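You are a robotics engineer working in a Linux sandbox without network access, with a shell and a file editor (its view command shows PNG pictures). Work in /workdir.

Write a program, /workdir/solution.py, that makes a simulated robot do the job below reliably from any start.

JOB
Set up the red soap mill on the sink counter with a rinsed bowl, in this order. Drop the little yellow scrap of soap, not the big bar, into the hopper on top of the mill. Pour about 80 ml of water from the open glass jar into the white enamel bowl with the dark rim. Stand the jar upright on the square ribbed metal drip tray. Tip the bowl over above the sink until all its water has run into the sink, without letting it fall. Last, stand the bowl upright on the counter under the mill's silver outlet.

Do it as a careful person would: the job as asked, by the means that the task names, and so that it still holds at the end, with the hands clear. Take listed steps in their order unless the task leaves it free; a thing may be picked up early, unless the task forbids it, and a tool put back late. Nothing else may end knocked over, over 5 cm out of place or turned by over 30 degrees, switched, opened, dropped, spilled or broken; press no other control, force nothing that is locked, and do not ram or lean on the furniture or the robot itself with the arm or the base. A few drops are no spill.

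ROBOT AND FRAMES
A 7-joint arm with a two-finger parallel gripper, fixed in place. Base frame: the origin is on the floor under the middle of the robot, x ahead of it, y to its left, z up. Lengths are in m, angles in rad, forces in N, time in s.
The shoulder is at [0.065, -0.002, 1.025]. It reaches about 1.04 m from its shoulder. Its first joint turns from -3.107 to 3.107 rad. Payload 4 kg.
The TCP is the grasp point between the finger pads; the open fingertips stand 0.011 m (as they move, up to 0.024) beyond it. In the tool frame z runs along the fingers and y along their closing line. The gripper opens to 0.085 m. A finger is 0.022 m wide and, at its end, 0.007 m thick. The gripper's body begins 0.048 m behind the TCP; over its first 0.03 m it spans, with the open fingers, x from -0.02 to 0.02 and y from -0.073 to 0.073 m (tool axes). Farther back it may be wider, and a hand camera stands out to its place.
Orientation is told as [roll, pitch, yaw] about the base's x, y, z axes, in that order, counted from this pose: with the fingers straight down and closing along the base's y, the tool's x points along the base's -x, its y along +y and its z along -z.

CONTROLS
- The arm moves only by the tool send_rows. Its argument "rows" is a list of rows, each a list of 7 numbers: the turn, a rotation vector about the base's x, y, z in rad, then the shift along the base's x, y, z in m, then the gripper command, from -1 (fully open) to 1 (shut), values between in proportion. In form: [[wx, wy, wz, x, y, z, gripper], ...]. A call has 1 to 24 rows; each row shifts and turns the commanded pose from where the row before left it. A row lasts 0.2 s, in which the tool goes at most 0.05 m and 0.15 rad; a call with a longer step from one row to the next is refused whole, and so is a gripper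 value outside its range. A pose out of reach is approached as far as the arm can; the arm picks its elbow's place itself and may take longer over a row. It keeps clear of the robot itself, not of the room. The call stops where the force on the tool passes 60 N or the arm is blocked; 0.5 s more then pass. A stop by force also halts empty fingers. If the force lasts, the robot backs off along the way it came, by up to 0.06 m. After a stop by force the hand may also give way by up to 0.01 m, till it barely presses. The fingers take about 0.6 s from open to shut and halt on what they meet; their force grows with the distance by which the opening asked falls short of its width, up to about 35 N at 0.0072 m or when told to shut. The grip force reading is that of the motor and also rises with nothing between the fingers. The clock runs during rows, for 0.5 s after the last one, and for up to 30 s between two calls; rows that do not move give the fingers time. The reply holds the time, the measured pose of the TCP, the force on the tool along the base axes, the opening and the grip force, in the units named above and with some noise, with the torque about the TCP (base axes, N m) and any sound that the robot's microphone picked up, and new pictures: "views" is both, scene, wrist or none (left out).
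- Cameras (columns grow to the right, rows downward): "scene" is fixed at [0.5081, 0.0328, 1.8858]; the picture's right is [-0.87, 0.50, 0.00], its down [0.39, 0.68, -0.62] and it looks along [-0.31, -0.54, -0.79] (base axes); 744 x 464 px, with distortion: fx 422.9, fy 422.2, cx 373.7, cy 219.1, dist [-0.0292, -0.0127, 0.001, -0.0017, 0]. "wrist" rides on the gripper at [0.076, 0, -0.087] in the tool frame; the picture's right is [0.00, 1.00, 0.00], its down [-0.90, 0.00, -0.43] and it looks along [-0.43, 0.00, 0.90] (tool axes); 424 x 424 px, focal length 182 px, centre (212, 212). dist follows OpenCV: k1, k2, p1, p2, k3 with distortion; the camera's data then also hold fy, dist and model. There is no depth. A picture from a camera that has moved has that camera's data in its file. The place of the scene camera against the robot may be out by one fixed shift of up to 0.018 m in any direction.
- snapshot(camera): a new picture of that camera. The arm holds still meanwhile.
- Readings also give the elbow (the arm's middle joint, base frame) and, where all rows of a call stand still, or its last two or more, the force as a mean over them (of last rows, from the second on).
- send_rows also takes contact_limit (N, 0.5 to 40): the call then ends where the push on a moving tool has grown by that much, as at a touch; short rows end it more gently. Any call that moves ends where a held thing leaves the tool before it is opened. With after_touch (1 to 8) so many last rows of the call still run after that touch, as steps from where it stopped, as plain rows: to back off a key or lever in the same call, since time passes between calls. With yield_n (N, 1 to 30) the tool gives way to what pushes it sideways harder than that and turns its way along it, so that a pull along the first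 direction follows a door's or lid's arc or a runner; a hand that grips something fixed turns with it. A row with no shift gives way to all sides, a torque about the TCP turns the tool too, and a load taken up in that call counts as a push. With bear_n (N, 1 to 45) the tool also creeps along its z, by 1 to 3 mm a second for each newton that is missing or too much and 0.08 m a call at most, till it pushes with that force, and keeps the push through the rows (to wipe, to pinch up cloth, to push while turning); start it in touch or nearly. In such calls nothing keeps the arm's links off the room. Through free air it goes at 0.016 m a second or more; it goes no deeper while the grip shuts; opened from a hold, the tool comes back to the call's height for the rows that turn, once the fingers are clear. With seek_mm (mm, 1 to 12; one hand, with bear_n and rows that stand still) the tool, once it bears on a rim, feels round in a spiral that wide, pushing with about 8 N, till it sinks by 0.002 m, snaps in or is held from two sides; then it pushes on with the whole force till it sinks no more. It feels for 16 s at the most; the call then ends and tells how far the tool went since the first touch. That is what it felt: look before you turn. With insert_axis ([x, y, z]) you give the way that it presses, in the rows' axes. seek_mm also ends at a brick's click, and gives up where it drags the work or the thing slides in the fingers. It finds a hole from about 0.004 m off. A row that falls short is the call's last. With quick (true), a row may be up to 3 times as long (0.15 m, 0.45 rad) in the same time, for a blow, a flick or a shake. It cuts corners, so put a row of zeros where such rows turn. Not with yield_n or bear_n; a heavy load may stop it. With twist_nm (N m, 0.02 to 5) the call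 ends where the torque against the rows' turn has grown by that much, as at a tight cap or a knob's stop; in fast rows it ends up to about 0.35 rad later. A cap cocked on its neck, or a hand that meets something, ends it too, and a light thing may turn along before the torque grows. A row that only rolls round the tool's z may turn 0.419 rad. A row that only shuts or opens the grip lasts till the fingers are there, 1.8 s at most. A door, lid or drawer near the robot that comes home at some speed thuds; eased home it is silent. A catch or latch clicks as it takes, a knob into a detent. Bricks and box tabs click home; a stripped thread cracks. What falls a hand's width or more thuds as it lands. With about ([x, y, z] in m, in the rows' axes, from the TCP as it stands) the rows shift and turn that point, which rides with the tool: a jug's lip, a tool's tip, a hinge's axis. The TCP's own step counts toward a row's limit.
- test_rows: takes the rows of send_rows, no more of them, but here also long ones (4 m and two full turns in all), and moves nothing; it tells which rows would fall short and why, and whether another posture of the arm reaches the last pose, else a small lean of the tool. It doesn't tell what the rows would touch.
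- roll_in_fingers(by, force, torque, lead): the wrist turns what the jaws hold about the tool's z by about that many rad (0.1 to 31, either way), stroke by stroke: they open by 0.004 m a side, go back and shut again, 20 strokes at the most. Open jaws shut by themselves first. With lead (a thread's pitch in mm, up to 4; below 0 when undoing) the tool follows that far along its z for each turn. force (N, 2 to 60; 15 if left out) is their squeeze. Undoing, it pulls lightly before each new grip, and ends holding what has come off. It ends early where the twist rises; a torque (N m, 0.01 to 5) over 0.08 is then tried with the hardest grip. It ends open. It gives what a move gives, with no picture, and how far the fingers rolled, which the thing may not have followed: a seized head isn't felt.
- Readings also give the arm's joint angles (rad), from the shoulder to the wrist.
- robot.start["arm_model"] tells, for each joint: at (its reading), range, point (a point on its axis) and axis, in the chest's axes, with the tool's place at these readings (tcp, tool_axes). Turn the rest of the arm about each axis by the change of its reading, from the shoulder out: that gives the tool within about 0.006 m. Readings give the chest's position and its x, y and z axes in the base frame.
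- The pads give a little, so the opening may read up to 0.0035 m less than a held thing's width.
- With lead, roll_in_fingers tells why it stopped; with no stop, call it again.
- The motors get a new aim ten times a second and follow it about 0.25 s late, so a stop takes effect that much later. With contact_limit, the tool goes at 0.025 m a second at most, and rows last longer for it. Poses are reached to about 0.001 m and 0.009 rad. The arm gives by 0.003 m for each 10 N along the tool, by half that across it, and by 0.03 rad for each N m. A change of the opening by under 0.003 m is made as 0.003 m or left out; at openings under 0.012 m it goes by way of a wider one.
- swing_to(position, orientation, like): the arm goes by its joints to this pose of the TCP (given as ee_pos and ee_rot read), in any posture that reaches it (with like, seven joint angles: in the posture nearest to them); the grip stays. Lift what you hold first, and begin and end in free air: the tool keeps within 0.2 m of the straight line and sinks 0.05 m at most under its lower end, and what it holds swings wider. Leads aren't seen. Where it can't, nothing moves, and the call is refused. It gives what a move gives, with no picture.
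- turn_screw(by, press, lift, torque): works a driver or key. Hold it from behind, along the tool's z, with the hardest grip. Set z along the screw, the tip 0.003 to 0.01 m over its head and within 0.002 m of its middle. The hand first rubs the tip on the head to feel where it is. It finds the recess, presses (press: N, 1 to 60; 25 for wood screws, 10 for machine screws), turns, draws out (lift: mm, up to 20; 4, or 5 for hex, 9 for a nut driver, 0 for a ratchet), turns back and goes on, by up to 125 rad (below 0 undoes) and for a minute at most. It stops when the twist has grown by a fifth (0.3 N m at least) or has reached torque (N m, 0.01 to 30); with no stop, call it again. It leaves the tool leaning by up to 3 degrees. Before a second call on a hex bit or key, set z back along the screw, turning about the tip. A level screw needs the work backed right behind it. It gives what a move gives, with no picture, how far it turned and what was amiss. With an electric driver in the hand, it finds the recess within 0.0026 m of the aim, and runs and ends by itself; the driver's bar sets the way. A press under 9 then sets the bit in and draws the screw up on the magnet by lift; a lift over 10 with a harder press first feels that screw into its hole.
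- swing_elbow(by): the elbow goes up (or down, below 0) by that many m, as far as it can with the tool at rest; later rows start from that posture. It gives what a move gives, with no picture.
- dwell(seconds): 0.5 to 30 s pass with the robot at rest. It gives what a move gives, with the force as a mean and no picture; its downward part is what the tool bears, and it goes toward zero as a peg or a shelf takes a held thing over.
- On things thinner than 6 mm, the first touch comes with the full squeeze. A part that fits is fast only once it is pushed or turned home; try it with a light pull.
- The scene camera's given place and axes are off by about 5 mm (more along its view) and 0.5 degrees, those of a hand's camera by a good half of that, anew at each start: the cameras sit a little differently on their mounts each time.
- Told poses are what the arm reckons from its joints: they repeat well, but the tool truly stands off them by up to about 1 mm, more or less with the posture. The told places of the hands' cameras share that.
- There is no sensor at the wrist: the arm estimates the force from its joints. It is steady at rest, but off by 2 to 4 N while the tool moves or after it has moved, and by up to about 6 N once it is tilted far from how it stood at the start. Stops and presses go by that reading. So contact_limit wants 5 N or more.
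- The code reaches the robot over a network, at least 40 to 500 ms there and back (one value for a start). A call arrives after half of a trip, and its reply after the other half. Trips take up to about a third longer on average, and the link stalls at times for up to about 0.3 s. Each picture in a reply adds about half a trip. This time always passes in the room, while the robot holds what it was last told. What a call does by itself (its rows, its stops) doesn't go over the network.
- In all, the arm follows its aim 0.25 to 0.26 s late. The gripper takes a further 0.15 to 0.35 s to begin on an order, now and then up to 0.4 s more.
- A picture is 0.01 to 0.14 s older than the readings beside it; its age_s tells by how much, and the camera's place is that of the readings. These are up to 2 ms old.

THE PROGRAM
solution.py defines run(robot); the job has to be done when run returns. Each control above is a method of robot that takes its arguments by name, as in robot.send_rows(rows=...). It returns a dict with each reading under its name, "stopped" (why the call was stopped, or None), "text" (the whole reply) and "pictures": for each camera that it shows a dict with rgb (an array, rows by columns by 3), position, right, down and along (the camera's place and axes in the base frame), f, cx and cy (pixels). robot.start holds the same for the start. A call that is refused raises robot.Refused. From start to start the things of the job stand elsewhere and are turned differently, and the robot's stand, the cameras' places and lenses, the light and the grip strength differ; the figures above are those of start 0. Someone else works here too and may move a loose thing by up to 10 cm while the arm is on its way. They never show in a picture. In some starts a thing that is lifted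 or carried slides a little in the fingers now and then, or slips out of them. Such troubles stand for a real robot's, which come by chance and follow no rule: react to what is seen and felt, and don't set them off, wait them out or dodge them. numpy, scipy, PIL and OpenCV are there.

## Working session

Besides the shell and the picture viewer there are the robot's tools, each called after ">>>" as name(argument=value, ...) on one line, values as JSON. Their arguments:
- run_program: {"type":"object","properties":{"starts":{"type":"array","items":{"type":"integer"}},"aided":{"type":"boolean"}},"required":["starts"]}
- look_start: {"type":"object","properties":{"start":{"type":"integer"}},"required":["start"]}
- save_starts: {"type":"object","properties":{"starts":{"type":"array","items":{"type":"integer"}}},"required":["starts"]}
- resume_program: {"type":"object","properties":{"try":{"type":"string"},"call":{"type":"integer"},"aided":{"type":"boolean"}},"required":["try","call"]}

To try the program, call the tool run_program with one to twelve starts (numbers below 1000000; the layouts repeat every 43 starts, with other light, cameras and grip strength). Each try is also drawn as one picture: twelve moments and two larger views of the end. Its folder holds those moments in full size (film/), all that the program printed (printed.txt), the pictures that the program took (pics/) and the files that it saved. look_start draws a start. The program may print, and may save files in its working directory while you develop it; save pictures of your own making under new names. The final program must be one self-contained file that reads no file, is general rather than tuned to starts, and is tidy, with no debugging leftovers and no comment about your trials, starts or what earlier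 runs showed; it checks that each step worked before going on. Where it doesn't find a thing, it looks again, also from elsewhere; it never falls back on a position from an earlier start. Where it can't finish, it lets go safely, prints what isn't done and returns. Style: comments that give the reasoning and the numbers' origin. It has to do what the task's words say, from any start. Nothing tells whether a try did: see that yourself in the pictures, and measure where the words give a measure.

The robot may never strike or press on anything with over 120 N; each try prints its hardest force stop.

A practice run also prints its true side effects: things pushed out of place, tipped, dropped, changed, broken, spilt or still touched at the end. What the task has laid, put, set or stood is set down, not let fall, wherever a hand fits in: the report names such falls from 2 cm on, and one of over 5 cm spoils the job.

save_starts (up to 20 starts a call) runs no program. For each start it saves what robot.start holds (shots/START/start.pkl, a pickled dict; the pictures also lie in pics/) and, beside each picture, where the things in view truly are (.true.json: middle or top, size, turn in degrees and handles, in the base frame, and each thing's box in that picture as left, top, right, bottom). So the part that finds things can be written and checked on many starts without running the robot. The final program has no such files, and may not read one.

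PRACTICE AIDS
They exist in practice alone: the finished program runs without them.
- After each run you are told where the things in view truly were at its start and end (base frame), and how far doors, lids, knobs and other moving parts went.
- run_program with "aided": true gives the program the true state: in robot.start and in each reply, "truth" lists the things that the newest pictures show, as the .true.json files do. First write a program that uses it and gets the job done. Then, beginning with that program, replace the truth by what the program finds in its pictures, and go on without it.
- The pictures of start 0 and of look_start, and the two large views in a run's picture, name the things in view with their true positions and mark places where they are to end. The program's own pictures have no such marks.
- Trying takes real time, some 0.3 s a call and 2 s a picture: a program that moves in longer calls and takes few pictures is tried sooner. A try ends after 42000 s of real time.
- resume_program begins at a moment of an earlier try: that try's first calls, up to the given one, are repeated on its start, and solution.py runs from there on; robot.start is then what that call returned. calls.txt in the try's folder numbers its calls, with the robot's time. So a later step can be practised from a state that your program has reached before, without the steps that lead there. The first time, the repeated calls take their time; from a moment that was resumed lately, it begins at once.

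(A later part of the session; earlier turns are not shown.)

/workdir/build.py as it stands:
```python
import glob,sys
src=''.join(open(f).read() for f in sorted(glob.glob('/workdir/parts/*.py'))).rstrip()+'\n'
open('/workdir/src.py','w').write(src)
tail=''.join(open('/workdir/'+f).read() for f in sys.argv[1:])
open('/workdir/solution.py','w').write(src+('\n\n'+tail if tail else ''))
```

```bash
cd /workdir && cat parts/b_model.py
```

```text
# ---------------------------------------------------------------------------------- the arm

class Arm:
    """Kinematics from robot.start['arm_model'], for many postures at once."""

    def __init__(self, start):
        model = start['arm_model']
        self.low, self.high = np.array(model['range']).T
        self.at = np.array(model['at'])
        self.axes = np.array(model['axis']) / norm(model['axis'])[:, None]
        self.points = np.array(model['point']) + start['chest position']
        self.tcp = np.array(model['tcp']) + start['chest position']
        self.tool = Rotation.from_matrix(np.array(model['tool_axes']).T).as_matrix()
        self.cross = np.cross(np.eye(3), self.axes[:, None])
        # With all joints at 0 the arm stands straight up; postures() starts from there.
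        tcp, tool, points, axes = (a[0] for a in self.forward(np.zeros((1, 7))))
        self.shoulder = vec(points[0, 0], points[0, 1], points[1, 2])
        self.upper, self.fore, self.hand = np.diff([*points[[1, 3, 5], 2], tcp[2]])
        self.signs, self.tool_upright = np.sign(axes[:, 1] + axes[:, 2]), tool

    def forward(self, q):
        """The TCP, the tool's axes, and each joint's point and axis."""
        R, shift = np.tile(np.eye(3), (len(q), 1, 1)), np.zeros((len(q), 3))
        points, axes = [], []
        for i, K in enumerate(self.cross):
            points.append(R @ self.points[i] + shift)
            axes.append(R @ self.axes[i])
            angle = (q[:, i] - self.at[i])[:, None, None]
            R = R @ (np.eye(3) + np.sin(angle) * K + (1 - np.cos(angle)) * (K @ K))
            shift = points[-1] - R @ self.points[i]
        return R @ self.tcp + shift, R @ self.tool, np.stack(points, 1), np.stack(axes, 1)

    def track(self, q, p, R, rounds=2):
        """Go to a nearby pose with the least joint motion, which is how the arm follows rows."""
        for _ in range(rounds):
            tcp, tool, points, axes = self.forward(q)
            error = np.hstack([p - tcp, 0.5 * np.cross(tool, R, axis=1).sum(2)])
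            Jt = np.concatenate([np.cross(axes, tcp[:, None] - points), axes], 2)
            step = apply(Jt, np.linalg.solve(inverse(Jt) @ Jt + 1e-4 * np.eye(6),
                                             error[..., None])[..., 0])
            q = q + np.clip(step, -0.5, 0.5)
        return q

    def postures(self, p, R, swivel, flip):
        """Joint angles for poses, with the elbow swung by swivel from straight up and the wrist
        bent either way (flip). Solved as if shoulder and wrist were balls, then refined."""
        reach = p - self.hand * R[:, :, 2] - self.shoulder
        length = np.clip(norm(reach), 0.15, self.upper + self.fore - 1e-3)
        elbow = np.arccos((length ** 2 - self.upper ** 2 - self.fore ** 2)
                          / (2 * self.upper * self.fore))
        lean = np.arccos(reach[:, 2] / norm(reach)) - np.arctan2(
            self.fore * np.sin(elbow), self.upper + self.fore * np.cos(elbow))
        upper = (turn(reach * (swivel / norm(reach))[:, None])
                 @ yawed(bearing(reach)) @ turn(vec(0, lean, 0)))
        wrist = inverse(upper @ turn(vec(0, elbow, 0))) @ R @ self.tool_upright.T

        def zyz(M, side):
            return vec(np.arctan2(side * M[:, 1, 2], side * M[:, 0, 2]),
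                       side * np.arccos(np.clip(M[:, 2, 2], -1, 1)),
                       np.arctan2(side * M[:, 2, 1], -side * M[:, 2, 0]))

        # Of the shoulder's two solutions, the one that leaves joint 3 nearer its middle.
        shoulder = zyz(upper, np.where(upper[:, 2, 0] <= 0, 1, -1))
        q = np.hstack([shoulder, elbow[:, None], zyz(wrist, flip)]) * self.signs
        return self.track(q, p, R, rounds=4)

    def limit_room(self, q):
        """Room to the joints' ends. Joints 1, 3, 5 and 7 count half: they run fastest when the
        arm strays from the plan. A nearly straight elbow counts as an end."""
        room = np.minimum(q - self.low, self.high - q) * [0.5, 1, 0.5, 1, 0.5, 1, 0.5]
        return np.minimum(room.min(1), q[:, 3] - 0.3)


def hand_balls(width):
    """Balls (x, y, z, radius; tool frame) that cover the hand, fitted to side views of it. The
    first PAD_BALLS are the finger pads."""
    half, tip = width / 2, fingertip(width)
    finger = [(0.006, half + 0.004, tip - 0.005, 0.0055), (-0.006, half + 0.004, tip - 0.005, 0.0055),
              (0.004, half + 0.006, tip - 0.018, 0.008), (-0.004, half + 0.006, tip - 0.018, 0.008),
              (0, half + 0.009, tip - 0.032, 0.013),
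              (0.007, half + 0.017, tip - 0.047, 0.015), (-0.007, half + 0.017, tip - 0.047, 0.015),
              (0, half + 0.015, tip - 0.072, 0.018), (0, half + 0.015, tip - 0.097, 0.018),
              (0, 0.016, -0.072, 0.025),                                # palm
              (-0.048, 0.01, -0.11, 0.026),                             # plug on the back
              (0.075, 0.033, -0.153, 0.022)]                            # sensor bar on the wrist
    middle = [(0.081, 0, -0.099, 0.031), (0.07, 0, -0.145, 0.028),      # camera, sensor bar
              (0, 0, -0.095, 0.042), (0, 0, -0.13, 0.047), (0, 0, -0.17, 0.048),
              (0, 0, -0.21, 0.046), (0, 0, -0.25, 0.05)]
    return np.array([(x, side * y, z, r) for x, y, z, r in finger for side in (1, -1)] + middle)


PAD_BALLS = 10
# Balls along the arm: share of the way from elbow to wrist (below 0: back to the shoulder), radius.
LINK_BALLS = np.array([(-0.5, 0.065), (-0.25, 0.065), (0, 0.08), (0.25, 0.062), (0.5, 0.055),
                       (0.75, 0.058), (1, 0.072)])
# Balls that fill the things when they are carried, from their foot.
LOAD_BALLS = {
    'soap': np.array([(x, y, 0.006, 0.0065) for x in (-0.014, 0, 0.014) for y in (-0.007, 0.007)]),
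    'jar': np.array([(0, 0, z, JAR_R + 0.001) for z in (0.033, 0.06, 0.087, 0.114, 0.141)]
                    + [(*p, 0.011) for p in circle(0.022, 0.011, 6)]
                    + [(*p, 0.009) for p in circle(0.021, JAR_H - 0.008, 8)]),
    'bowl': np.array([(*p, 0.011) for p in circle(BOWL_R - 0.006, BOWL_H - 0.007, 16)]
                     + [(*p, 0.018) for p in circle(BOWL_FOOT_R - 0.012, 0.018, 8)]),
}


# ---------------------------------------------------------------------------------- the room

class Solid:
    """A box (three half sizes) or a cylinder (radius, half length) to keep clear of."""

    def __init__(self, name, centre, axes, half):
        self.name = name
        self.centre, self.axes, self.half = (np.float32(a) for a in (centre, axes, half))
        self.span = np.abs(axes) @ (half if len(half) == 3 else [half[0], *half])

    def distance(self, points):
        local = np.abs((points - self.centre) @ self.axes)
        if len(self.half) == 2:
            local = np.stack([np.hypot(local[..., 0], local[..., 1]), local[..., 2]], -1)
        beyond = local - self.half
        return norm(np.maximum(beyond, 0)) + np.minimum(beyond.max(-1), 0)


def box(name, place, x, y, z):
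    low, high = np.array([x, y, z]).T
    return Solid(name, to_world(place, (low + high) / 2), yawed(place[2]), (high - low) / 2)


def rod(name, place, a, b, radius):
    a, b = to_world(place, [a, b])
    axes = np.linalg.svd([b - a])[2][::-1].T
    return Solid(name, (a + b) / 2, axes, [radius, norm(b - a) / 2])


def stand_solids():
    """The robot's own camera mast and pedestal, in the base frame."""
    base = (0, 0, 0)
    return [rod('mast', base, (-0.06, 0.165, 0.7), (-0.06, 0.165, 1.6), 0.04),
            box('mast', base, (-0.09, 0.06), (0.11, 0.23), (1.5, 1.65)),
            rod('pedestal', base, (0.06, 0, 0.7), (0.06, 0, 1.09), 0.07)]


def room_solids(room):
    """What is built in round the sink. The room's frame starts on the counter's front edge
    before the middle of the sink, with x to the right and y toward the wall."""
    arch = [(0, 0.55, 0.9), (0, 0.55, 1.18), (0, 0.51, 1.245), (0, 0.445, 1.262), (0, 0.385, 1.24),
            (0, 0.352, 1.185), (0, 0.35, 1.11)]
    return [box('counter', room, (-2, 2), (-0.005, 1), (0, COUNTER_Z)),
            box('drawers', room, (-2, 2), (-0.05, 1), (0, 0.85)),
            box('wall', room, (-2, 2), (0.61, 1), (0, 3)),
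            box('cupboard', room, (-2, 2), (0.22, 1), (1.6, 3)),
            box('ledge', room, (-0.3, 0.6), (0.48, 1), (0, 0.95)),          # soap bar, plug
            box('kettle', room, (-2, -0.3), (0.04, 1), (0, 1.15)),
            box('cup', room, (0.895, 2), (0.04, 1), (0, 0.99)),
            box('washer', room, (1.1, 2), (-0.1, 1), (0, 1.25)),
            box('dispensers', room, (0.655, 1.0), (0.405, 1), (1.09, 1.36)),
            rod('filter', room, (0.48, 0.57, 1.175), (0.48, 0.57, 1.6), 0.055),
            rod('spout', room, (0.48, 0.383, 1.143), (0.48, 0.383, 1.205), 0.009),
            rod('spout', room, (0.48, 0.38, 1.197), (0.48, 0.53, 1.197), 0.011),
            box('spout', room, (0.465, 0.545), (0.435, 0.465), (1.195, 1.24)),
            box('tap', room, (-0.03, 0.085), (0.52, 0.6), (0, 1.07))
            ] + [rod('tap', room, a, b, 0.018) for a, b in zip(arch, arch[1:])]


def thing_solids(name, place):
    z = COUNTER_Z
    if name == 'mill':
        return [rod(name, place, (-0.093, 0, 1.054), (0.055, 0, 1.054), 0.038),     # outlet, drum
                box(name, place, (-0.032, 0.032), (-0.025, 0.025), (1.06, HOPPER_Z)),
                rod(name, place, (0.024, 0, z), (0.012, 0, 1.03), 0.022),           # column
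                rod(name, place, (0.022, 0, z), (0.022, 0, z + 0.012), 0.05),       # foot
                box(name, place, (0.05, 0.072), (-0.012, 0.012), (0.968, 1.068)),   # crank
                rod(name, place, (0.06, 0, 0.98), (0.132, 0, 0.98), 0.011)]
    if name == 'pusher':
        return [box(name, place, (-0.027, 0.027), (-0.02, 0.02), (z, z + 0.028)),
                rod(name, place, (0, 0, z), (0, 0, z + 0.083), 0.014)]
    if name == 'tray':
        return [box(name, place, (-TRAY_HALF, TRAY_HALF), (-TRAY_HALF, TRAY_HALF), (z, z + TRAY_H))]
    if name == 'soap':
        return [box(name, place, (-0.02, 0.02), (-0.013, 0.013), (z, z + SOAP_SIZE[2]))]
    if name == 'jar':
        return [rod(name, place, (0, 0, z), (0, 0, z + JAR_H), JAR_R)]
    return [rod(name, place, (0, 0, z), (0, 0, z + 0.03), 0.052),                   # bowl
            rod(name, place, (0, 0, z + 0.03), (0, 0, z + BOWL_H + 0.002), BOWL_R + 0.002)]


class Space:
    """Tells how much room the robot has, with a given opening and load, among the solids."""

    ENOUGH = 0.035      # more room than this earns nothing
    LEAST = 0.003       # less is refused: things are placed to about 2 mm, and the balls are roomy

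    def __init__(self, arm, places, width=OPEN, load=None, without=None, rest='counter'):
        """without: the thing that the fingers go for or leave; rest: what the load may touch."""
        self.arm, self.hand, self.load, self.rest = arm, hand_balls(width), load, rest
        self.reaching = (load or without) == 'soap'     # the pads then go down to the counter
        self.solids = stand_solids()
        for name, place in places.items():
            if name not in (load, without):
                self.solids += room_solids(place) if name == 'room' else thing_solids(name, place)

    def room(self, points, p, R, hold_p=None, hold_R=None):
        """points: of the joints; hold_p, hold_R: the load's foot and axes in the tool frame."""
        shoulder, elbow, wrist = points[:, 1, None], points[:, 3, None], points[:, 5, None]
        share = LINK_BALLS[:, :1]
        centres = [p[:, None] + self.hand[:, :3] @ inverse(R),
                   elbow + np.abs(share) * np.where(share < 0, shoulder - elbow, wrist - elbow)]
        radii = [self.hand[:, 3], LINK_BALLS[:, 1]]
        if self.load:
            balls = LOAD_BALLS[self.load]
            centres.append((p + apply(R, hold_p))[:, None] + balls[:, :3] @ inverse(R @ hold_R))
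            radii.append(balls[:, 3])
        centres, radii = np.float32(np.concatenate(centres, 1)), np.float32(np.concatenate(radii))
        index = np.arange(len(radii))
        is_load = index >= len(self.hand) + len(LINK_BALLS)
        is_link = (index >= len(self.hand)) & ~is_load
        reach = radii[:, None] + self.ENOUGH
        low, high = centres.min(0) - reach, centres.max(0) + reach
        room = np.full(len(p), self.ENOUGH)
        for solid in self.solids:
            near = ((high > solid.centre - solid.span) & (low < solid.centre + solid.span)).all(1)
            if solid.name == 'counter' and self.reaching:
                near &= index >= PAD_BALLS
            if solid.name in ('counter', self.rest):
                near &= ~is_load
            if solid.name == 'pedestal':
                near[len(self.hand)] = False
            if near.any():
                room = np.minimum(room, (solid.distance(centres[:, near]) - radii[near]).min(1))
        # The hand and its load against the upper arm.
        along = np.float32((elbow - shoulder) / self.arm.upper)
        offset = centres[:, ~is_link] - np.float32(shoulder)
        offset -= along * np.clip((offset * along).sum(-1, keepdims=True), 0, self.arm.upper)
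        return np.minimum(room, (norm(offset) - radii[~is_link]).min(1) - 0.08)

    def judge(self, q, hold_p=None, hold_R=None):
        """For postures: their poses, how near they come to anything and to a joint's end (each
        from 0 for far to 1), and whether they are allowed."""
        p, R, points, _ = self.arm.forward(q)
        room, limit = self.room(points, p, R, hold_p, hold_R), self.arm.limit_room(q)
        return (p, R, (1 - room / self.ENOUGH) ** 2, np.maximum(1 - limit / 0.45, 0) ** 2,
                (room > self.LEAST) & (limit > 0.09))
```

```bash
cd /workdir && cat parts/c_plan.py parts/d_steps.py tplan.py
```

```text
# ---------------------------------------------------------------------------------- planning

LIFT = 0.025        # things are carried this high where they can: clear of the tray's rim
# Ways to carry, best first: height of the load's foot, bend to the left, draw back at the start.
CARRY_WAYS = [(LIFT, 0, 0), (LIFT, 0.09, 0), (LIFT, -0.09, 0), (0.085, 0, 0), (LIFT, 0, 0.08),
              (0.085, 0, 0.08), (0.085, 0.12, 0), (0.085, -0.12, 0), (0.235, 0, 0), (0.235, 0, 0.08)]


class Ways:
    """Many candidate ways at once: each attribute is an array with one entry a way.

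    q, p, R: the joints and the tool's pose where the way has got to; cost: the lower the better;
    route_p, route_R: the poses that it has passed; hold_p, hold_R: the load in the tool frame.
    """

    def __init__(self, **arrays):
        self.__dict__.update(arrays)

    def __len__(self):
        return len(self.cost)

    def __getitem__(self, which):
        return Ways(**{name: a[which] for name, a in vars(self).items()})

    @staticmethod
    def one(**values):
        return Ways(cost=np.zeros(1), **{name: np.array([v]) for name, v in values.items()})

    def keep(self, allowed):
        if not allowed.any():
            raise Failed('there is no clear way for the arm')
        return self[allowed]

    def fork(self, **options):
        """Every way with every mix of the options."""
        mixes = grid(*options.values())
        ways = self[np.repeat(np.arange(len(self)), len(mixes))]
        for name, column in zip(options, mixes.T):
            setattr(ways, name, np.tile(column, len(self)))
        return ways

    def best(self, count, each=None):
        """The cheapest; with each, only the cheapest of those that are alike in these values."""
        order = np.argsort(self.cost)
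        if each is not None:
            order = order[np.sort(np.unique(np.round(each, 3)[order], axis=0, return_index=True)[1])]
        return self[order[:count]]

    def holds(self):
        return getattr(self, 'hold_p', None), getattr(self, 'hold_R', None)

    def tool_for(self, foot_p, axes):
        """The tool's pose that puts the load's foot and axes there."""
        R = axes @ inverse(self.hold_R)
        return foot_p - apply(R, self.hold_p), R

    def load_pose(self):
        return self.p + apply(self.R, self.hold_p), self.R @ self.hold_R

    def begin_route(self):
        self.route_p, self.route_R = self.p[:, None], self.R[:, None]
        return self

    def posed(self, space, p, R, swivels=(0, -25, 25, -50, 50, -75, 75)):
        """Start at these poses, in all postures that are clear there."""
        self.p, self.R = p, R
        ways = self.fork(swivel=np.radians(swivels), flip=[1, -1])
        ways.q = space.arm.postures(ways.p, ways.R, ways.swivel, ways.flip)
        p, _, near, strain, allowed = space.judge(ways.q, *ways.holds())
        ways.cost = ways.cost + near + strain + 0.1 * ways.swivel ** 2
        ways.first_q = ways.q
        return ways.keep(allowed & (norm(p - ways.p) < 0.001)).begin_route()

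    def straight(self, space, p, R=None, stride=0.02):
        """Go on in a straight line, as rows would. Ways that don't get through are dropped."""
        R = self.R if R is None else R
        ways = self[:]
        ways.route_p = np.concatenate([self.route_p, p[:, None]], 1)
        ways.route_R = np.concatenate([self.route_R, R[:, None]], 1)
        ways.shift, ways.spin, ways.p, ways.R = p - self.p, turn_between(self.R, R), p, R
        # A turn swings the hand's far parts about 0.2 m out.
        ways.steps = np.ceil(np.maximum(norm(ways.shift), 0.2 * norm(ways.spin)) / stride - 1e-6)
        ways.worst = np.zeros(len(ways))
        q, cost, allowed = ways.q.copy(), ways.cost.copy(), np.ones(len(ways), bool)
        for step in range(1, int(ways.steps.max()) + 1):
            i = np.flatnonzero(allowed & (ways.steps >= step))
            if not len(i):
                break
            left = 1 - step / ways.steps[i, None]
            goal = p[i] - left * ways.shift[i]
            next_q = space.arm.track(q[i], goal, turn(-left * ways.spin[i]) @ R[i])
            got, _, near, strain, clear = space.judge(
                next_q, *(h if h is None else h[i] for h in ways.holds()))
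            # Joints that race mean a pose near a singular one, where the arm leaves the plan.
            race = np.abs(next_q - q[i]).max(1) * 0.02 / stride
            allowed[i] = clear & (race < 0.45) & (norm(got - goal) < 0.002)
            ways.worst[i] = np.maximum(ways.worst[i], near + strain + 4 * race ** 2)
            cost[i] += stride * (0.5 + 2 * near + 2 * race)
            q[i] = next_q
        ways.q, ways.cost = q, cost + ways.worst
        return ways.keep(allowed)

    def carried(self, space, goal_p, goal_R):
        """Carry the load upright to these poses: low and straight where that can be done, else
        round or over what is between, if need be after drawing it out of a tight place."""
        self.goal_p, self.goal_R = goal_p, goal_R
        self.origin = np.arange(len(self))
        found, todo = [], self
        for height, aside, back in CARRY_WAYS:
            try:
                found.append(todo.carried_by(space, height, aside, back))
            except Failed:
                continue
            # Those that got through without a squeeze need no other way.
            easy = found[-1].cost - self.cost[found[-1].origin] < 2.5
            todo = todo[~np.isin(todo.origin, found[-1].origin[easy])]
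            if not len(todo):
                break
        if not found:
            raise Failed('there is no clear way to carry the ' + space.load)
        ways = Ways(**{name: np.concatenate([getattr(w, name) for w in found])
                       for name in vars(found[0])})
        return ways.best(len(ways), each=ways.origin[:, None])

    def carried_by(self, space, height, aside, back):
        ways = self[:]
        ways.cost = ways.cost + 5 * height + 3 * abs(aside) + 3 * back
        clear = COUNTER_Z + LIFT - apply(ways.R, ways.hold_p)[:, 2]
        ways.level = np.maximum(clear + height - LIFT, np.minimum(ways.p[:, 2], ways.goal_p[:, 2]))
        drawn = ways.p - back * ways.R[:, :, 2] * [1, 1, 0]
        ways = ways.straight(space, drawn, stride=0.012)
        ways = ways.straight(space, vec(*ways.p.T[:2], ways.level))
        middle = (ways.p + ways.goal_p) / 2 + aside * heading(bearing(ways.goal_p - ways.p) + np.pi / 2)
        ways = ways.straight(space, vec(*middle.T[:2], ways.level),
                             turn(turn_between(ways.R, ways.goal_R) / 2) @ ways.R)
        ways = ways.straight(space, vec(*ways.goal_p.T[:2], ways.level), ways.goal_R)
        return ways.straight(space, ways.goal_p)

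    def reachable(self, space, p, R):
        """Those ways for whose poses p, R there is a clear posture, with the cost of the best."""
        trial = self[:]
        trial.origin, trial.cost = np.arange(len(self)), np.zeros(len(self))
        trial = trial.posed(space, p, R, swivels=(0, -45, 45))
        trial = trial.best(len(trial), each=trial.origin[:, None])
        ways = self[trial.origin]
        ways.outlook = trial.cost
        return ways

    def promising(self, count, each):
        """The count ways with the least cost and outlook; at most a few of those alike in each."""
        order = np.argsort(self.cost + self.outlook)
        kind = np.unique(np.round(each, 3)[order], axis=0, return_inverse=True)[1].ravel()
        by_kind = np.argsort(kind, kind='stable')
        rank = np.empty(len(kind), int)
        rank[by_kind] = np.arange(len(kind)) - np.searchsorted(kind[by_kind], kind[by_kind])
        return self[order[np.argsort(rank, kind='stable')[:count]]]


def swing_cost(space, starts, ends, hold):
    """The cost of going straight by the joints from starts to ends; infinite if not clear."""
    steps = np.ceil(np.abs(ends - starts).max(1) / 0.04).clip(1)
    cost, worst = np.abs(ends - starts).max(1), np.zeros(len(ends))
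    for step in range(1, int(steps.max()) + 1):
        i = np.flatnonzero(np.isfinite(cost) & (steps >= step))
        if not len(i):
            break
        q = starts[i] + (ends - starts)[i] * step / steps[i, None]
        p, R, points, _ = space.arm.forward(q)
        room = space.room(points, p, R, *hold)
        # Near its ends a swing may be as tight as they are; between, it needs 2 cm.
        from_end = np.minimum(step, steps[i] - step)
        cost[i[room < np.minimum(space.LEAST + 0.003 * from_end, 0.02)]] = np.inf
        worst[i] = np.maximum(worst[i], 1 - room / space.ENOUGH)
    return cost + worst


def plan_swing(space, start, end, hold, rng):
    """Postures that lead from start to end by the joints: straight, or by one or two others."""
    if np.isfinite(swing_cost(space, start[None], end[None], hold)[0]):
        return [end]
    for spread in (0.3, 0.6):
        vias = start + (end - start) * rng.uniform(0, 1, (400, 1)) + rng.normal(0, spread, (400, 7))
        _, _, near, _, allowed = space.judge(vias, *hold)
        vias = vias[allowed & (near == 0)]
        if not len(vias):
            continue
        there = swing_cost(space, np.tile(start, (len(vias), 1)), vias, hold)
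        on = swing_cost(space, vias, np.tile(end, (len(vias), 1)), hold)
        if np.isfinite(there + on).any():
            return [vias[np.argmin(there + on)], end]
        a, b = grid(np.argsort(there)[:10], np.argsort(on)[:10]).T
        total = there[a] + swing_cost(space, vias[a], vias[b], hold) + on[b]
        if np.isfinite(total).any():
            return [vias[a[np.argmin(total)]], vias[b[np.argmin(total)]], end]
    return None


# ---------------------------------------------------------------------------------- the steps' ways

EVERY_15 = np.radians(np.arange(0, 360, 15))
EVERY_20 = np.radians(np.arange(0, 360, 20))
STAND_OFF = 0.085       # the last look before a grip is taken from this far back
BOWL_OPENING = 0.04     # 18 mm of play on either side of the wall
POUR_TILTS = np.radians([0, 20, 40, 55, 66, 76, 86])
TIP_TILTS = np.radians([0, 30, 60, 90, 120])


def gripped(ways, place, axes):
    """Note how a thing with these axes at this place lies in the hand at the ways' grips."""
    ways.hold_p = apply(inverse(ways.grip_R), foot(place) - ways.grip_p)
    ways.hold_R = inverse(ways.grip_R) @ axes
    return ways


def soap_grips(arm, places):
    """Across the scrap's width or, if it lies too close to something for that, its length. The
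    hand leans only about its closing line, so that both pads come down equally far."""
    place = places['soap']
    for quarter, opening, skews in ((0, 0.05, [0]), (0, 0.042, [0, -12, 12]), (1, 0.06, [0, -8, 8])):
        ways = Ways.one(opening=opening, size=SOAP_SIZE[1 - quarter]).fork(
            half=[0, np.pi], skew=np.radians(skews), pitch=np.radians([90, 75, 60, 45, 35, 105, 120]))
        ways.cost = 0.8 * np.cos(ways.pitch) ** 2 + 3 * np.abs(ways.skew)
        along = place[2] + ways.half + ways.skew
        ways.grip_R = pointing(along + quarter * np.pi / 2, ways.pitch)
        # The pads' lowest corner ends 1.5 mm over the counter, their lower part beside the middle.
        tip, cos, sin = fingertip(ways.size), np.cos(ways.pitch), np.sin(ways.pitch)
        ways.grip_p = foot(place) - apply(ways.grip_R, vec(-0.008 * cos, 0, tip - 0.005))
        ways.grip_p[:, 2] = COUNTER_Z + 0.0015 + tip * sin + 0.011 * np.abs(cos)
        ways = gripped(ways, place, yawed(along))
        try:
            ways = ways.posed(Space(arm, places, opening),
                              ways.grip_p - STAND_OFF * ways.grip_R[:, :, 2], ways.grip_R)
            ways = ways.straight(Space(arm, places, opening, without='soap'), ways.grip_p, stride=0.008)
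            return ways.straight(Space(arm, places, ways.size[0], load='soap'), ways.route_p[:, 0])
        except Failed:
            continue
    raise Failed('there is no clear grip on the soap')


def soap_drops(ways, arm, places, width):
    """Over the hopper, turned so that the scrap's shadow fits well into the opening."""
    mill = places['mill']
    ways = ways.fork(azimuth=EVERY_15, pitch=np.radians(np.arange(10, 91, 10)))
    R = pointing(mill[2] + ways.azimuth, ways.pitch)
    # The scrap's corners are rounded by about 2 mm.
    corners = grid((-0.018, 0.018), (-0.012, 0.012), (-0.005, 0.005)) @ inverse(R @ ways.hold_R)
    spare = (HOPPER_HALF - np.abs(corners @ yawed(mill[2]))[..., :2].max(1)).min(1)
    middle = apply(R, ways.hold_p + ways.hold_R[:, :, 2] * SOAP_SIZE[2] / 2)
    pad = fingertip(width) * np.sin(ways.pitch) + 0.011 * np.cos(ways.pitch)
    height = np.maximum(pad + 0.008, 0.002 - middle[:, 2] - corners[..., 2].min(1))
    ways.drop_p, ways.drop_R = vec(mill[0] - middle[:, 0], mill[1] - middle[:, 1], HOPPER_Z + height), R
    ways.cost = ways.cost + (np.maximum(0.009 - spare, 0) / 0.003) ** 2
    ways = ways.keep(spare > 0.002)
    space = Space(arm, places, width + 0.02, load='soap', rest='mill')
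    ways = ways.posed(space, ways.drop_p + 0.04 * UP, ways.drop_R)
    return ways.straight(space, ways.drop_p, stride=0.01)


def jar_grips(arm, places):
    """From the side, round the middle. The hand dips so far that the camera sees the water over
    the label, and no farther, or the palm would meet the glass."""
    place = places['jar']
    ways = Ways.one(opening=OPEN, size=2 * JAR_R).fork(
        azimuth=EVERY_15, pitch=np.radians([18, 26]), height=[0.09, 0.11])
    ways.cost = 15 * (ways.height - 0.09)
    ways.grip_R, ways.grip_p = pointing(ways.azimuth, ways.pitch), foot(place) + ways.height[:, None] * UP
    ways = gripped(ways, place, yawed(ways.azimuth))
    ways = ways.posed(Space(arm, places), ways.grip_p - STAND_OFF * ways.grip_R[:, :, 2], ways.grip_R)
    ways = ways.straight(Space(arm, places, without='jar'), ways.grip_p, stride=0.012)
    return ways.straight(Space(arm, places, 2 * JAR_R, load='jar'), ways.p + LIFT * UP, stride=0.012)


def jar_top_grips(arm, places):
    """From above, round the shoulder: only to move the jar out of a place too tight to pour from."""
    place = places['jar']
    ways = Ways.one(opening=OPEN, size=2 * JAR_R).fork(azimuth=EVERY_15, pitch=np.radians([90, 70, 55]))
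    ways.cost = np.cos(ways.pitch) ** 2
    ways.grip_R = pointing(ways.azimuth, ways.pitch)
    ways.grip_p = np.tile(foot(place) + (JAR_H - 0.03) * UP, (len(ways), 1))
    ways = gripped(ways, place, yawed(ways.azimuth))
    ways = ways.posed(Space(arm, places), ways.grip_p - STAND_OFF * ways.grip_R[:, :, 2], ways.grip_R)
    ways = ways.straight(Space(arm, places, without='jar'), ways.grip_p, stride=0.012)
    return ways.straight(Space(arm, places, 2 * JAR_R, load='jar'), ways.p + LIFT * UP, stride=0.012)


def tilted(ways, tilt, lip, lip_r, lip_h):
    """The tool's pose with the load tilted toward ways.toward and its lip's low point at lip."""
    lean = turn(np.reshape(tilt, (-1, 1)) * heading(ways.toward + np.pi / 2))
    return ways.tool_for(lip - apply(lean, lip_r * heading(ways.toward) + lip_h * UP),
                         lean @ yawed(ways.facing))


def pour_pose(ways, bowl, tilt):
    """Upright, the jar hangs beside the bowl. As it tilts its lip comes in and down, to 20 mm short
    of the bowl's middle and about 35 mm over the rim; the stream carries a little forward."""
    short = np.interp(tilt, POUR_TILTS[[0, 2, 3]], [0.085, 0.035, 0.02])
    height = np.interp(tilt, POUR_TILTS, [0.2, 0.19, 0.162, 0.128, 0.106, 0.095, 0.095])
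    lip = foot(bowl) - short * heading(ways.toward) + (height + ways.higher[:, None]) * UP
    return tilted(ways, tilt, lip, JAR_LIP_R, JAR_H)


def pours(ways, arm, places, count):
    """Carry the jar beside the bowl and roll it sideways, so that it lies on a finger."""
    space = Space(arm, places, 2 * JAR_R, load='jar')
    ways = ways.fork(toward=EVERY_20, side=[1, -1], higher=[0, 0.02])
    ways.facing = ways.toward + ways.side * np.pi / 2
    swing = np.abs(wrap(ways.facing - bearing(ways.load_pose()[1][:, :, 0])))
    ways.cost = ways.cost + 25 * ways.higher + 0.3 * swing
    ways = ways.keep(swing < 2.2)
    for tilt in POUR_TILTS[[0, -1]]:
        ways = ways.reachable(space, *pour_pose(ways, places['bowl'], tilt))
    ways = ways.promising(count, each=np.c_[ways.q, ways.side])
    ways = ways.carried(space, *pour_pose(ways, places['bowl'], 0))
    return there_and_back(ways, space, lambda w, tilt: pour_pose(w, places['bowl'], tilt), POUR_TILTS[1:])


def there_and_back(ways, space, pose_at, tilts):
    """Keep those ways from whose end the load can be tilted; they come back to where they were."""
    trial = ways[:]
    trial.index = np.arange(len(ways))
    for tilt in tilts:
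        trial = trial.straight(space, *pose_at(trial, tilt), stride=0.015)
    ways = ways[trial.index]
    ways.cost = ways.cost + 0.5 * (trial.cost - ways.cost)
    return ways


def set_downs(ways, arm, places, load, count, width, opening, rest='counter'):
    """Carry the load to over ways.spot, facing ways.facing, lower it, open and draw back."""
    space = Space(arm, places, width, load=load, rest=rest)
    swing = np.abs(wrap(ways.facing - bearing(ways.load_pose()[1][:, :, 0])))
    ways.cost = ways.cost + 0.2 * swing
    ways = ways.keep(swing < 2.6)
    ways = ways.reachable(space, *ways.tool_for(ways.spot, yawed(ways.facing)))
    ways = ways.promising(count, each=np.c_[ways.q, ways.facing])
    ways = ways.carried(space, *ways.tool_for(ways.spot + (LIFT - 0.005) * UP, yawed(ways.facing)))
    ways = ways.straight(space, ways.p - (LIFT - 0.005) * UP, stride=0.01)
    return ways.straight(Space(arm, places, opening, without=load),
                         ways.p - STAND_OFF * ways.R[:, :, 2], stride=0.012)


def tray_stands(ways, arm, places, count):
    """As near the tray's middle as the filter's spout above it lets the camera come; 30 mm off
    the middle the foot is still 10 mm inside the rim."""
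    ways = ways.fork(facing=EVERY_15, dx=[0, -0.028, 0.028], dy=[0, -0.028, 0.028])
    ways.spot = to_world(places['tray'], vec(ways.dx, ways.dy, COUNTER_Z + TRAY_FLOOR))
    ways.cost = ways.cost + 20 * np.hypot(ways.dx, ways.dy)
    return set_downs(ways, arm, places, 'jar', count, 2 * JAR_R, OPEN, rest='tray')


def bowl_grips(arm, places):
    """By the wall, one finger inside, the pads along the wall's lean and 27 mm down it: deep
    enough to bear the bowl's lever, and still above the water."""
    place = places['bowl']
    ways = Ways.one(opening=BOWL_OPENING, size=0.003).fork(
        at=EVERY_20, camera=[1, -1], pitch=np.radians([90, 70, 110]))
    ways.cost = 5 * np.cos(ways.pitch) ** 2
    wall = yawed(ways.at) @ turn([0, BOWL_FLARE, 0])
    ways.grip_R = wall @ pointing(ways.camera * np.pi / 2, ways.pitch)
    rim = foot(place) + (BOWL_R - 0.001) * heading(ways.at) + BOWL_H * UP
    ways.grip_p = rim - 0.003 * wall[:, :, 2]
    ways = gripped(ways, place, yawed(ways.at))
    ways = ways.posed(Space(arm, places, BOWL_OPENING),
                      ways.grip_p - STAND_OFF * ways.grip_R[:, :, 2], ways.grip_R)
    ways = ways.straight(Space(arm, places, BOWL_OPENING, without='bowl'), ways.grip_p, stride=0.012)
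    return ways.straight(Space(arm, places, 0.003, load='bowl'), ways.p + LIFT * UP, stride=0.012)


def tip_pose(ways, room, tilt):
    """The bowl turns about the point of its rim that the water leaves by, which sinks a little."""
    height = COUNTER_Z + np.interp(tilt, TIP_TILTS[[0, 2, 3]], [BOWL_H + LIFT, 0.085, 0.05])
    return tilted(ways, tilt, to_world(room, vec(ways.sink_x, ways.sink_y, height)), BOWL_R, BOWL_H)


def tips(ways, arm, places, count):
    """Carry the bowl over the basin, which spans x = +-0.22 and y = 0.13 to 0.49, and tip it away
    from the fingers so that they stay dry. The lip stays 9 cm or more inside the basin."""
    space = Space(arm, places, 0.003, load='bowl')
    ways = ways.fork(facing=EVERY_20, sink_x=[0.11, 0.04, -0.1], sink_y=[0.23, 0.28], off=[0, -0.7, 0.7])
    ways.toward = ways.facing + np.pi + ways.off
    swing = np.abs(wrap(ways.facing - bearing(ways.load_pose()[1][:, :, 0])))
    # The water runs on ahead of the lip, and the bowl behind it shall be over the basin too.
    for ahead in (0.06, -BOWL_R):
        x, y, _ = (vec(ways.sink_x, ways.sink_y, 0) + ahead * heading(ways.toward - places['room'][2])).T
        ways.cost = ways.cost + 30 * np.maximum(np.maximum(np.abs(x) - 0.15, 0.2 - y), 0)
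    ways.cost = ways.cost + 0.2 * swing + 0.8 * np.abs(ways.off)
    ways = ways.keep(swing < 2.6).best(40 * count)
    for tilt in TIP_TILTS[[0, -1]]:
        ways = ways.reachable(space, *tip_pose(ways, places['room'], tilt))
    ways = ways.promising(count, each=np.c_[ways.q, ways.facing])
    ways = ways.carried(space, *tip_pose(ways, places['room'], 0))
    return there_and_back(ways, space, lambda w, tilt: tip_pose(w, places['room'], tilt), TIP_TILTS[1:])


def outlet_spot(places):
    return to_world(places['mill'], [OUTLET_X, 0, COUNTER_Z])


def outlet_stands(ways, arm, places, count):
    ways = ways.fork(facing=EVERY_15)
    ways.spot = np.tile(outlet_spot(places), (len(ways), 1))
    return set_downs(ways, arm, places, 'bowl', count, 0.003, BOWL_OPENING - 0.01)


def varied(ways, count):
    """The best of the ways, as unlike in their grips as they can be."""
    ways.outlook = np.zeros(len(ways))
    return ways.promising(count, each=np.c_[ways.grip_R[:, :, 2], ways.flip])


def jar_ways(arm, places):
    """Grips on the jar from which the pour and the tray can both be reached."""
    ways = pours(varied(jar_grips(arm, places), 60), arm, places, 300)
    return tray_stands(varied(ways, 30), arm, places, 200)


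def bowl_ways(arm, places):
    """Grips on the bowl from which the sink and the mill can both be reached."""
    ways = tips(varied(bowl_grips(arm, places), 50), arm, places, 300)
    return outlet_stands(varied(ways, 40), arm, places, 200)


import sys,time,pickle,numpy as np
import src as S, lay
np.set_printoptions(precision=2,suppress=True,linewidth=170)
def places_of(s):
    t=lay.truth(s)
    if 'soap end' not in t: t={**lay.truth(s+43 if s+43<60 else s),**t}
    o,F,yaw=lay.frame(t); a=np.radians(yaw)
    pl=lambda p,y:np.array([p[0],p[1],y])
    P=dict(room=pl(o+F@[-0.72,-0.15,0],a),mill=pl(o,a),pusher=pl(o+F@[-0.03,0.14,0],a))
    for k,n in (('soap','soap end'),('jar','glass jar'),('bowl','enamel bowl'),('tray','drip tray')):
        if n in t: P[k]=pl(lay.P(t[n]),np.radians(t[n]['yaw']))
    return P
def one(s,which):
    st=pickle.load(open(f'shots/{s}/start.pkl','rb')); arm=S.Arm(st); P=places_of(s); out='%2d'%s; yaw=P['room'][2]
    D=lambda a:int(round(np.degrees(S.wrap(a-yaw))))
    if 's' in which and 'soap' in P:
        t=time.time()
        try:
            w=S.soap_grips(arm,P); n=len(w); w=w.best(1); out+=' soap n%3d c%.1f p%3d o%d'%(n,w.cost[0],np.degrees(w.pitch[0]),w.opening[0]*1000)
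            d=S.soap_drops(S.Ways.one(hold_p=w.hold_p[0],hold_R=w.hold_R[0]),arm,P,w.size[0]).best(1); out+=' drop c%.1f az%3d p%2d'%(d.cost[0],np.degrees(d.azimuth[0]),np.degrees(d.pitch[0]))
        except S.Failed as e: out+=' SOAP FAIL '+str(e)
        out+=' %.0fs |'%(time.time()-t)
    P.pop('soap',None)
    if 'j' in which:
        t=time.time()
        try:
            w=S.jar_ways(arm,P); n=len(w); w=w.best(1); out+=' jar n%3d c%4.1f az%4d h%.2f pour%4d/%+d tray%4d zmax%.2f'%(n,w.cost[0],D(w.azimuth[0]),w.height[0],D(w.toward[0]),w.side[0],D(w.facing[0]),w.route_p[0,3:,2].max())
        except S.Failed as e: out+=' JAR FAIL '+str(e)
        out+=' %.0fs |'%(time.time()-t)
    P['jar']=P['tray']
    if 'b' in which:
        t=time.time()
        try:
            w=S.bowl_ways(arm,P); n=len(w); w=w.best(1); out+=' bowl n%3d c%4.1f at%4d p%3d tip%4d x%.2f put%4d'%(n,w.cost[0],D(w.at[0]),np.degrees(w.pitch[0]),D(w.toward[0]),w.sink_x[0],D(w.facing[0]))
        except S.Failed as e: out+=' BOWL FAIL '+str(e)
        out+=' %.0fs'%(time.time()-t)
    return out
if __name__=='__main__':
    from multiprocessing import Pool
    ss=eval(sys.argv[2])
    with Pool(2) as p:
        for o in p.starmap(one,[(s,sys.argv[1]) for s in ss]): print(o)
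```

```bash
cd /workdir && export OMP_NUM_THREADS=1 OPENBLAS_NUM_THREADS=1 && python3 build.py && time python3 tplan.py sjb "list(range(43))" > v/tplan_all.txt 2>&1; cat v/tplan_all.txt
```

```text
 0 soap n 32 c1.8 p 59 o42 drop c0.4 az  0 p10 0s | jar n 93 c 4.6 az -15 h0.09 pour -65/+1 tray  15 zmax1.09 8s | bowl n120 c 3.4 at-165 p 70 tip  15 x0.04 put 165 12s
 1 soap n 54 c0.3 p119 o50 drop c0.5 az  0 p50 0s | jar n152 c 6.0 az  30 h0.09 pour -70/+1 tray  90 zmax1.05 7s | bowl n131 c 3.4 at-170 p 70 tip  10 x0.04 put 165 8s
 2 soap n 33 c1.4 p 35 o50 drop c0.5 az  0 p59 0s | jar n132 c 6.8 az 120 h0.09 pour  25/+1 tray  60 zmax1.05 8s | bowl n145 c 3.7 at 165 p 70 tip   5 x0.04 put 150 12s
 3 soap n 78 c0.2 p105 o50 drop c0.5 az  0 p29 0s | JAR FAIL there is no clear way for the arm 0s | bowl n122 c 3.4 at-165 p 70 tip  15 x0.04 put 165 12s
 4 soap n 58 c0.2 p 90 o50 drop c0.5 az  0 p40 0s | JAR FAIL there is no clear way for the arm 0s | bowl n109 c 3.5 at 165 p 70 tip  25 x0.04 put 165 11s
 5 soap n102 c0.1 p 90 o50 drop c0.5 az  0 p40 0s | JAR FAIL there is no clear way for the arm 0s | bowl n 90 c 3.5 at 175 p 70 tip  -5 x0.04 put 165 12s
 6 soap n 68 c0.1 p 90 o50 drop c0.5 az  0 p50 0s | JAR FAIL there is no clear way for the arm 0s | bowl n106 c 4.2 at-175 p110 tip  25 x0.04 put-165 14s
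 7 soap n116 c1.1 p 35 o60 drop c0.5 az 90 p40 0s | jar n145 c 5.7 az  15 h0.11 pour -75/+1 tray  75 zmax1.07 8s | bowl n144 c 3.5 at 145 p 70 tip   5 x0.04 put 165 12s
 8 soap n 35 c0.6 p119 o50 drop c0.5 az  0 p40 0s | jar n 59 c 4.9 az -30 h0.09 pour -85/+1 tray  15 zmax1.09 8s | bowl n126 c 3.4 at-165 p 70 tip  15 x0.04 put 165 13s
 9 soap n 61 c0.6 p 75 o50 drop c0.5 az  0 p20 0s | jar n 40 c 7.0 az 120 h0.09 pour  30/+1 tray 105 zmax1.08 5s | bowl n111 c 3.5 at 170 p 70 tip  10 x0.04 put 165 8s
10 soap n 54 c0.3 p105 o50 drop c0.5 az  0 p50 0s | jar n152 c 6.2 az  15 h0.09 pour -75/+1 tray  75 zmax1.05 7s | bowl n140 c 3.5 at 145 p 70 tip   5 x0.04 put 165 11s
11 soap n 93 c0.1 p 90 o50 drop c0.5 az  0 p40 0s | jar n119 c 5.5 az  15 h0.11 pour 115/-1 tray  30 zmax1.07 7s | bowl n122 c 3.4 at-165 p 70 tip  15 x0.04 put 165 11s
12 soap n 39 c1.3 p 35 o60 drop c0.5 az 90 p29 0s | jar n 70 c 4.3 az 105 h0.09 pour-165/-1 tray  90 zmax1.05 7s | bowl n110 c 3.4 at-165 p 70 tip  15 x0.04 put 165 12s
13 soap n 49 c0.8 p105 o50 drop c0.5 az  0 p50 0s | jar n101 c 4.4 az  15 h0.09 pour -85/+1 tray  75 zmax1.05 7s | bowl n105 c 3.6 at 155 p 70 tip  15 x0.04 put 165 11s
14 soap n 28 c1.9 p 35 o42 drop c0.5 az  0 p10 0s | jar n150 c 4.1 az   0 h0.09 pour -90/+1 tray  60 zmax1.05 7s | bowl n132 c 3.5 at 170 p 70 tip  10 x0.04 put 165 7s
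15 soap n 50 c0.1 p 90 o50 drop c0.5 az  0 p40 0s | jar n124 c 4.9 az 120 h0.09 pour-150/-1 tray  90 zmax1.08 7s | bowl n124 c 3.4 at-170 p 70 tip  10 x0.04 put 165 7s
16 soap n 44 c0.4 p105 o50 drop c0.5 az  0 p50 0s | jar n  4 c 7.5 az 105 h0.09 pour  30/+1 tray 120 zmax1.08 6s | bowl n 99 c 3.5 at 170 p 70 tip  10 x0.04 put 165 8s
17 soap n 60 c0.3 p119 o50 drop c0.5 az  0 p50 0s | JAR FAIL there is no clear way for the arm 0s | bowl n127 c 3.8 at-135 p110 tip   5 x0.04 put-165 12s
18 soap n127 c1.0 p 35 o60 drop c0.5 az 90 p40 0s | jar n143 c 4.8 az 120 h0.09 pour-155/-1 tray  90 zmax1.05 7s | bowl n140 c 3.4 at-175 p 70 tip   5 x0.04 put 165 11s
19 soap n 84 c0.2 p 75 o50 drop c0.5 az  0 p20 0s | jar n177 c 5.2 az 105 h0.09 pour-130/-1 tray 105 zmax1.05 6s | bowl n 97 c 3.4 at-170 p 70 tip  10 x0.04 put 165 8s
20 soap n 25 c0.9 p 75 o50 drop c0.5 az  0 p20 0s | jar n139 c 4.5 az   0 h0.09 pour -95/+1 tray  75 zmax1.05 7s | bowl n158 c 3.5 at 145 p 70 tip   5 x0.04 put 165 11s
21 soap n 76 c0.2 p105 o50 drop c0.5 az  0 p40 0s | jar n142 c 5.4 az  45 h0.09 pour -45/+1 tray  15 zmax1.09 7s | bowl n121 c 3.4 at-165 p 70 tip  15 x0.04 put 165 10s
22 soap n 72 c0.5 p 90 o50 drop c0.5 az  0 p50 0s | jar n149 c 7.7 az   0 h0.11 pour -75/+1 tray  75 zmax1.25 2s | bowl n 64 c 4.0 at 125 p 70 tip  25 x0.04 put 150 11s
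23 soap n106 c0.4 p 90 o50 drop c0.5 az  0 p50 0s | JAR FAIL there is no clear way for the arm 0s | bowl n  8 c 6.6 at 105 p 70 tip  45 x0.04 put 165 8s
24 soap n112 c0.1 p 90 o50 drop c0.5 az  0 p50 0s | jar n 82 c 3.9 az  15 h0.09 pour -70/+1 tray  30 zmax1.05 5s | bowl n108 c 3.5 at 170 p 70 tip  10 x0.04 put 165 7s
25 soap n 56 c0.3 p119 o50 drop c0.5 az 59 p40 0s | jar n146 c 3.9 az  90 h0.09 pour-165/-1 tray 105 zmax1.05 7s | bowl n137 c 3.4 at-165 p 70 tip  15 x0.04 put 165 12s
26 soap n 20 c1.3 p 35 o50 drop c0.5 az  0 p10 0s | jar n149 c 6.0 az  15 h0.09 pour -65/+1 tray  75 zmax1.08 9s | bowl n162 c 4.0 at-165 p 70 tip  15 x0.04 put 165 11s
27 soap n 83 c0.2 p 75 o50 drop c0.4 az  0 p20 0s | jar n145 c 3.9 az  30 h0.09 pour -75/+1 tray  15 zmax1.05 7s | bowl n 69 c 3.6 at 125 p 70 tip   5 x0.04 put 165 11s
28 jar n106 c 5.9 az  45 h0.09 pour 135/-1 tray  45 zmax1.05 8s | bowl n129 c 3.3 at-165 p 70 tip  15 x0.04 put 165 9s
29 soap n 78 c0.1 p 90 o50 drop c0.5 az  0 p50 0s | jar n130 c 6.0 az 135 h0.09 pour  45/+1 tray  90 zmax1.08 8s | bowl n120 c 3.7 at 145 p 70 tip  25 x0.04 put 165 11s
30 soap n 11 c2.7 p 75 o50 drop c0.5 az  0 p20 0s | jar n 81 c 4.9 az 120 h0.09 pour-145/-1 tray 105 zmax1.09 7s | bowl n107 c 3.5 at 175 p 70 tip  15 x0.04 put 165 11s
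31 soap n 14 c2.5 p 35 o60 drop c0.5 az 90 p40 0s | jar n175 c 3.7 az 120 h0.09 pour-145/-1 tray 105 zmax1.05 7s | bowl n106 c 3.5 at 175 p 70 tip  -5 x0.04 put 165 12s
32 soap n  9 c2.5 p 35 o60 drop c0.5 az 90 p50 0s | jar n153 c 4.9 az -15 h0.09 pour -95/+1 tray  75 zmax1.05 8s | bowl n131 c 3.9 at 145 p 90 tip  25 x0.11 put-165 13s
33 soap n 25 c1.8 p 35 o60 drop c2.3 az 75 p29 0s | jar n 95 c 4.4 az  75 h0.09 pour-170/-1 tray 105 zmax1.05 6s | bowl n134 c 3.7 at 170 p 70 tip  10 x0.04 put 165 6s
34 soap n 35 c2.0 p 35 o42 drop c0.5 az  0 p10 0s | jar n131 c 3.9 az 120 h0.09 pour-145/-1 tray  90 zmax1.05 6s | bowl n117 c 3.4 at-165 p 70 tip  15 x0.04 put 165 13s
35 soap n 52 c0.5 p119 o50 drop c0.4 az  0 p59 0s | jar n176 c 6.1 az   0 h0.11 pour -75/+1 tray  45 zmax1.07 8s | bowl n 24 c 4.9 at 125 p 70 tip  45 x0.04 put 135 11s
36 soap n 60 c0.4 p119 o50 drop c0.5 az  0 p50 0s | jar n134 c 4.4 az -15 h0.09 pour-110/+1 tray  75 zmax1.05 8s | bowl n103 c 3.7 at 150 p 70 tip  10 x0.04 put 165 8s
37 soap n104 c0.1 p 90 o50 drop c0.5 az  0 p40 0s | JAR FAIL there is no clear way for the arm 0s | bowl n131 c 3.4 at-170 p 70 tip  10 x0.04 put 165 8s
38 SOAP FAIL there is no clear grip on the soap 0s | jar n 53 c 6.1 az 105 h0.09 pour  15/+1 tray  45 zmax1.05 9s | bowl n145 c 3.4 at-165 p 70 tip  15 x0.04 put 165 11s
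39 soap n 80 c0.1 p 90 o50 drop c0.5 az  0 p50 0s | jar n108 c 4.3 az  15 h0.09 pour -70/+1 tray  30 zmax1.05 7s | bowl n105 c 3.9 at-170 p 70 tip  30 x0.04 put 165 9s
40 soap n 73 c0.2 p105 o50 drop c0.5 az  0 p50 0s | jar n166 c 4.5 az 105 h0.09 pour-135/-1 tray  75 zmax1.05 7s | bowl n146 c 3.5 at 145 p 70 tip   5 x0.04 put 165 12s
41 SOAP FAIL there is no clear grip on the soap 0s | jar n115 c 5.4 az  15 h0.11 pour -45/+1 tray  30 zmax1.10 8s | bowl n121 c 3.3 at-165 p 70 tip  15 x0.04 put 165 11s
42 soap n 20 c1.9 p 59 o50 drop c0.4 az  0 p10 0s | jar n160 c 4.2 az  30 h0.09 pour -70/+1 tray  60 zmax1.05 7s | bowl n112 c 3.6 at 170 p 90 tip  30 x0.11 put-165 8s
real	6m32.500s
user	11m8.743s
sys	0m34.653s
```

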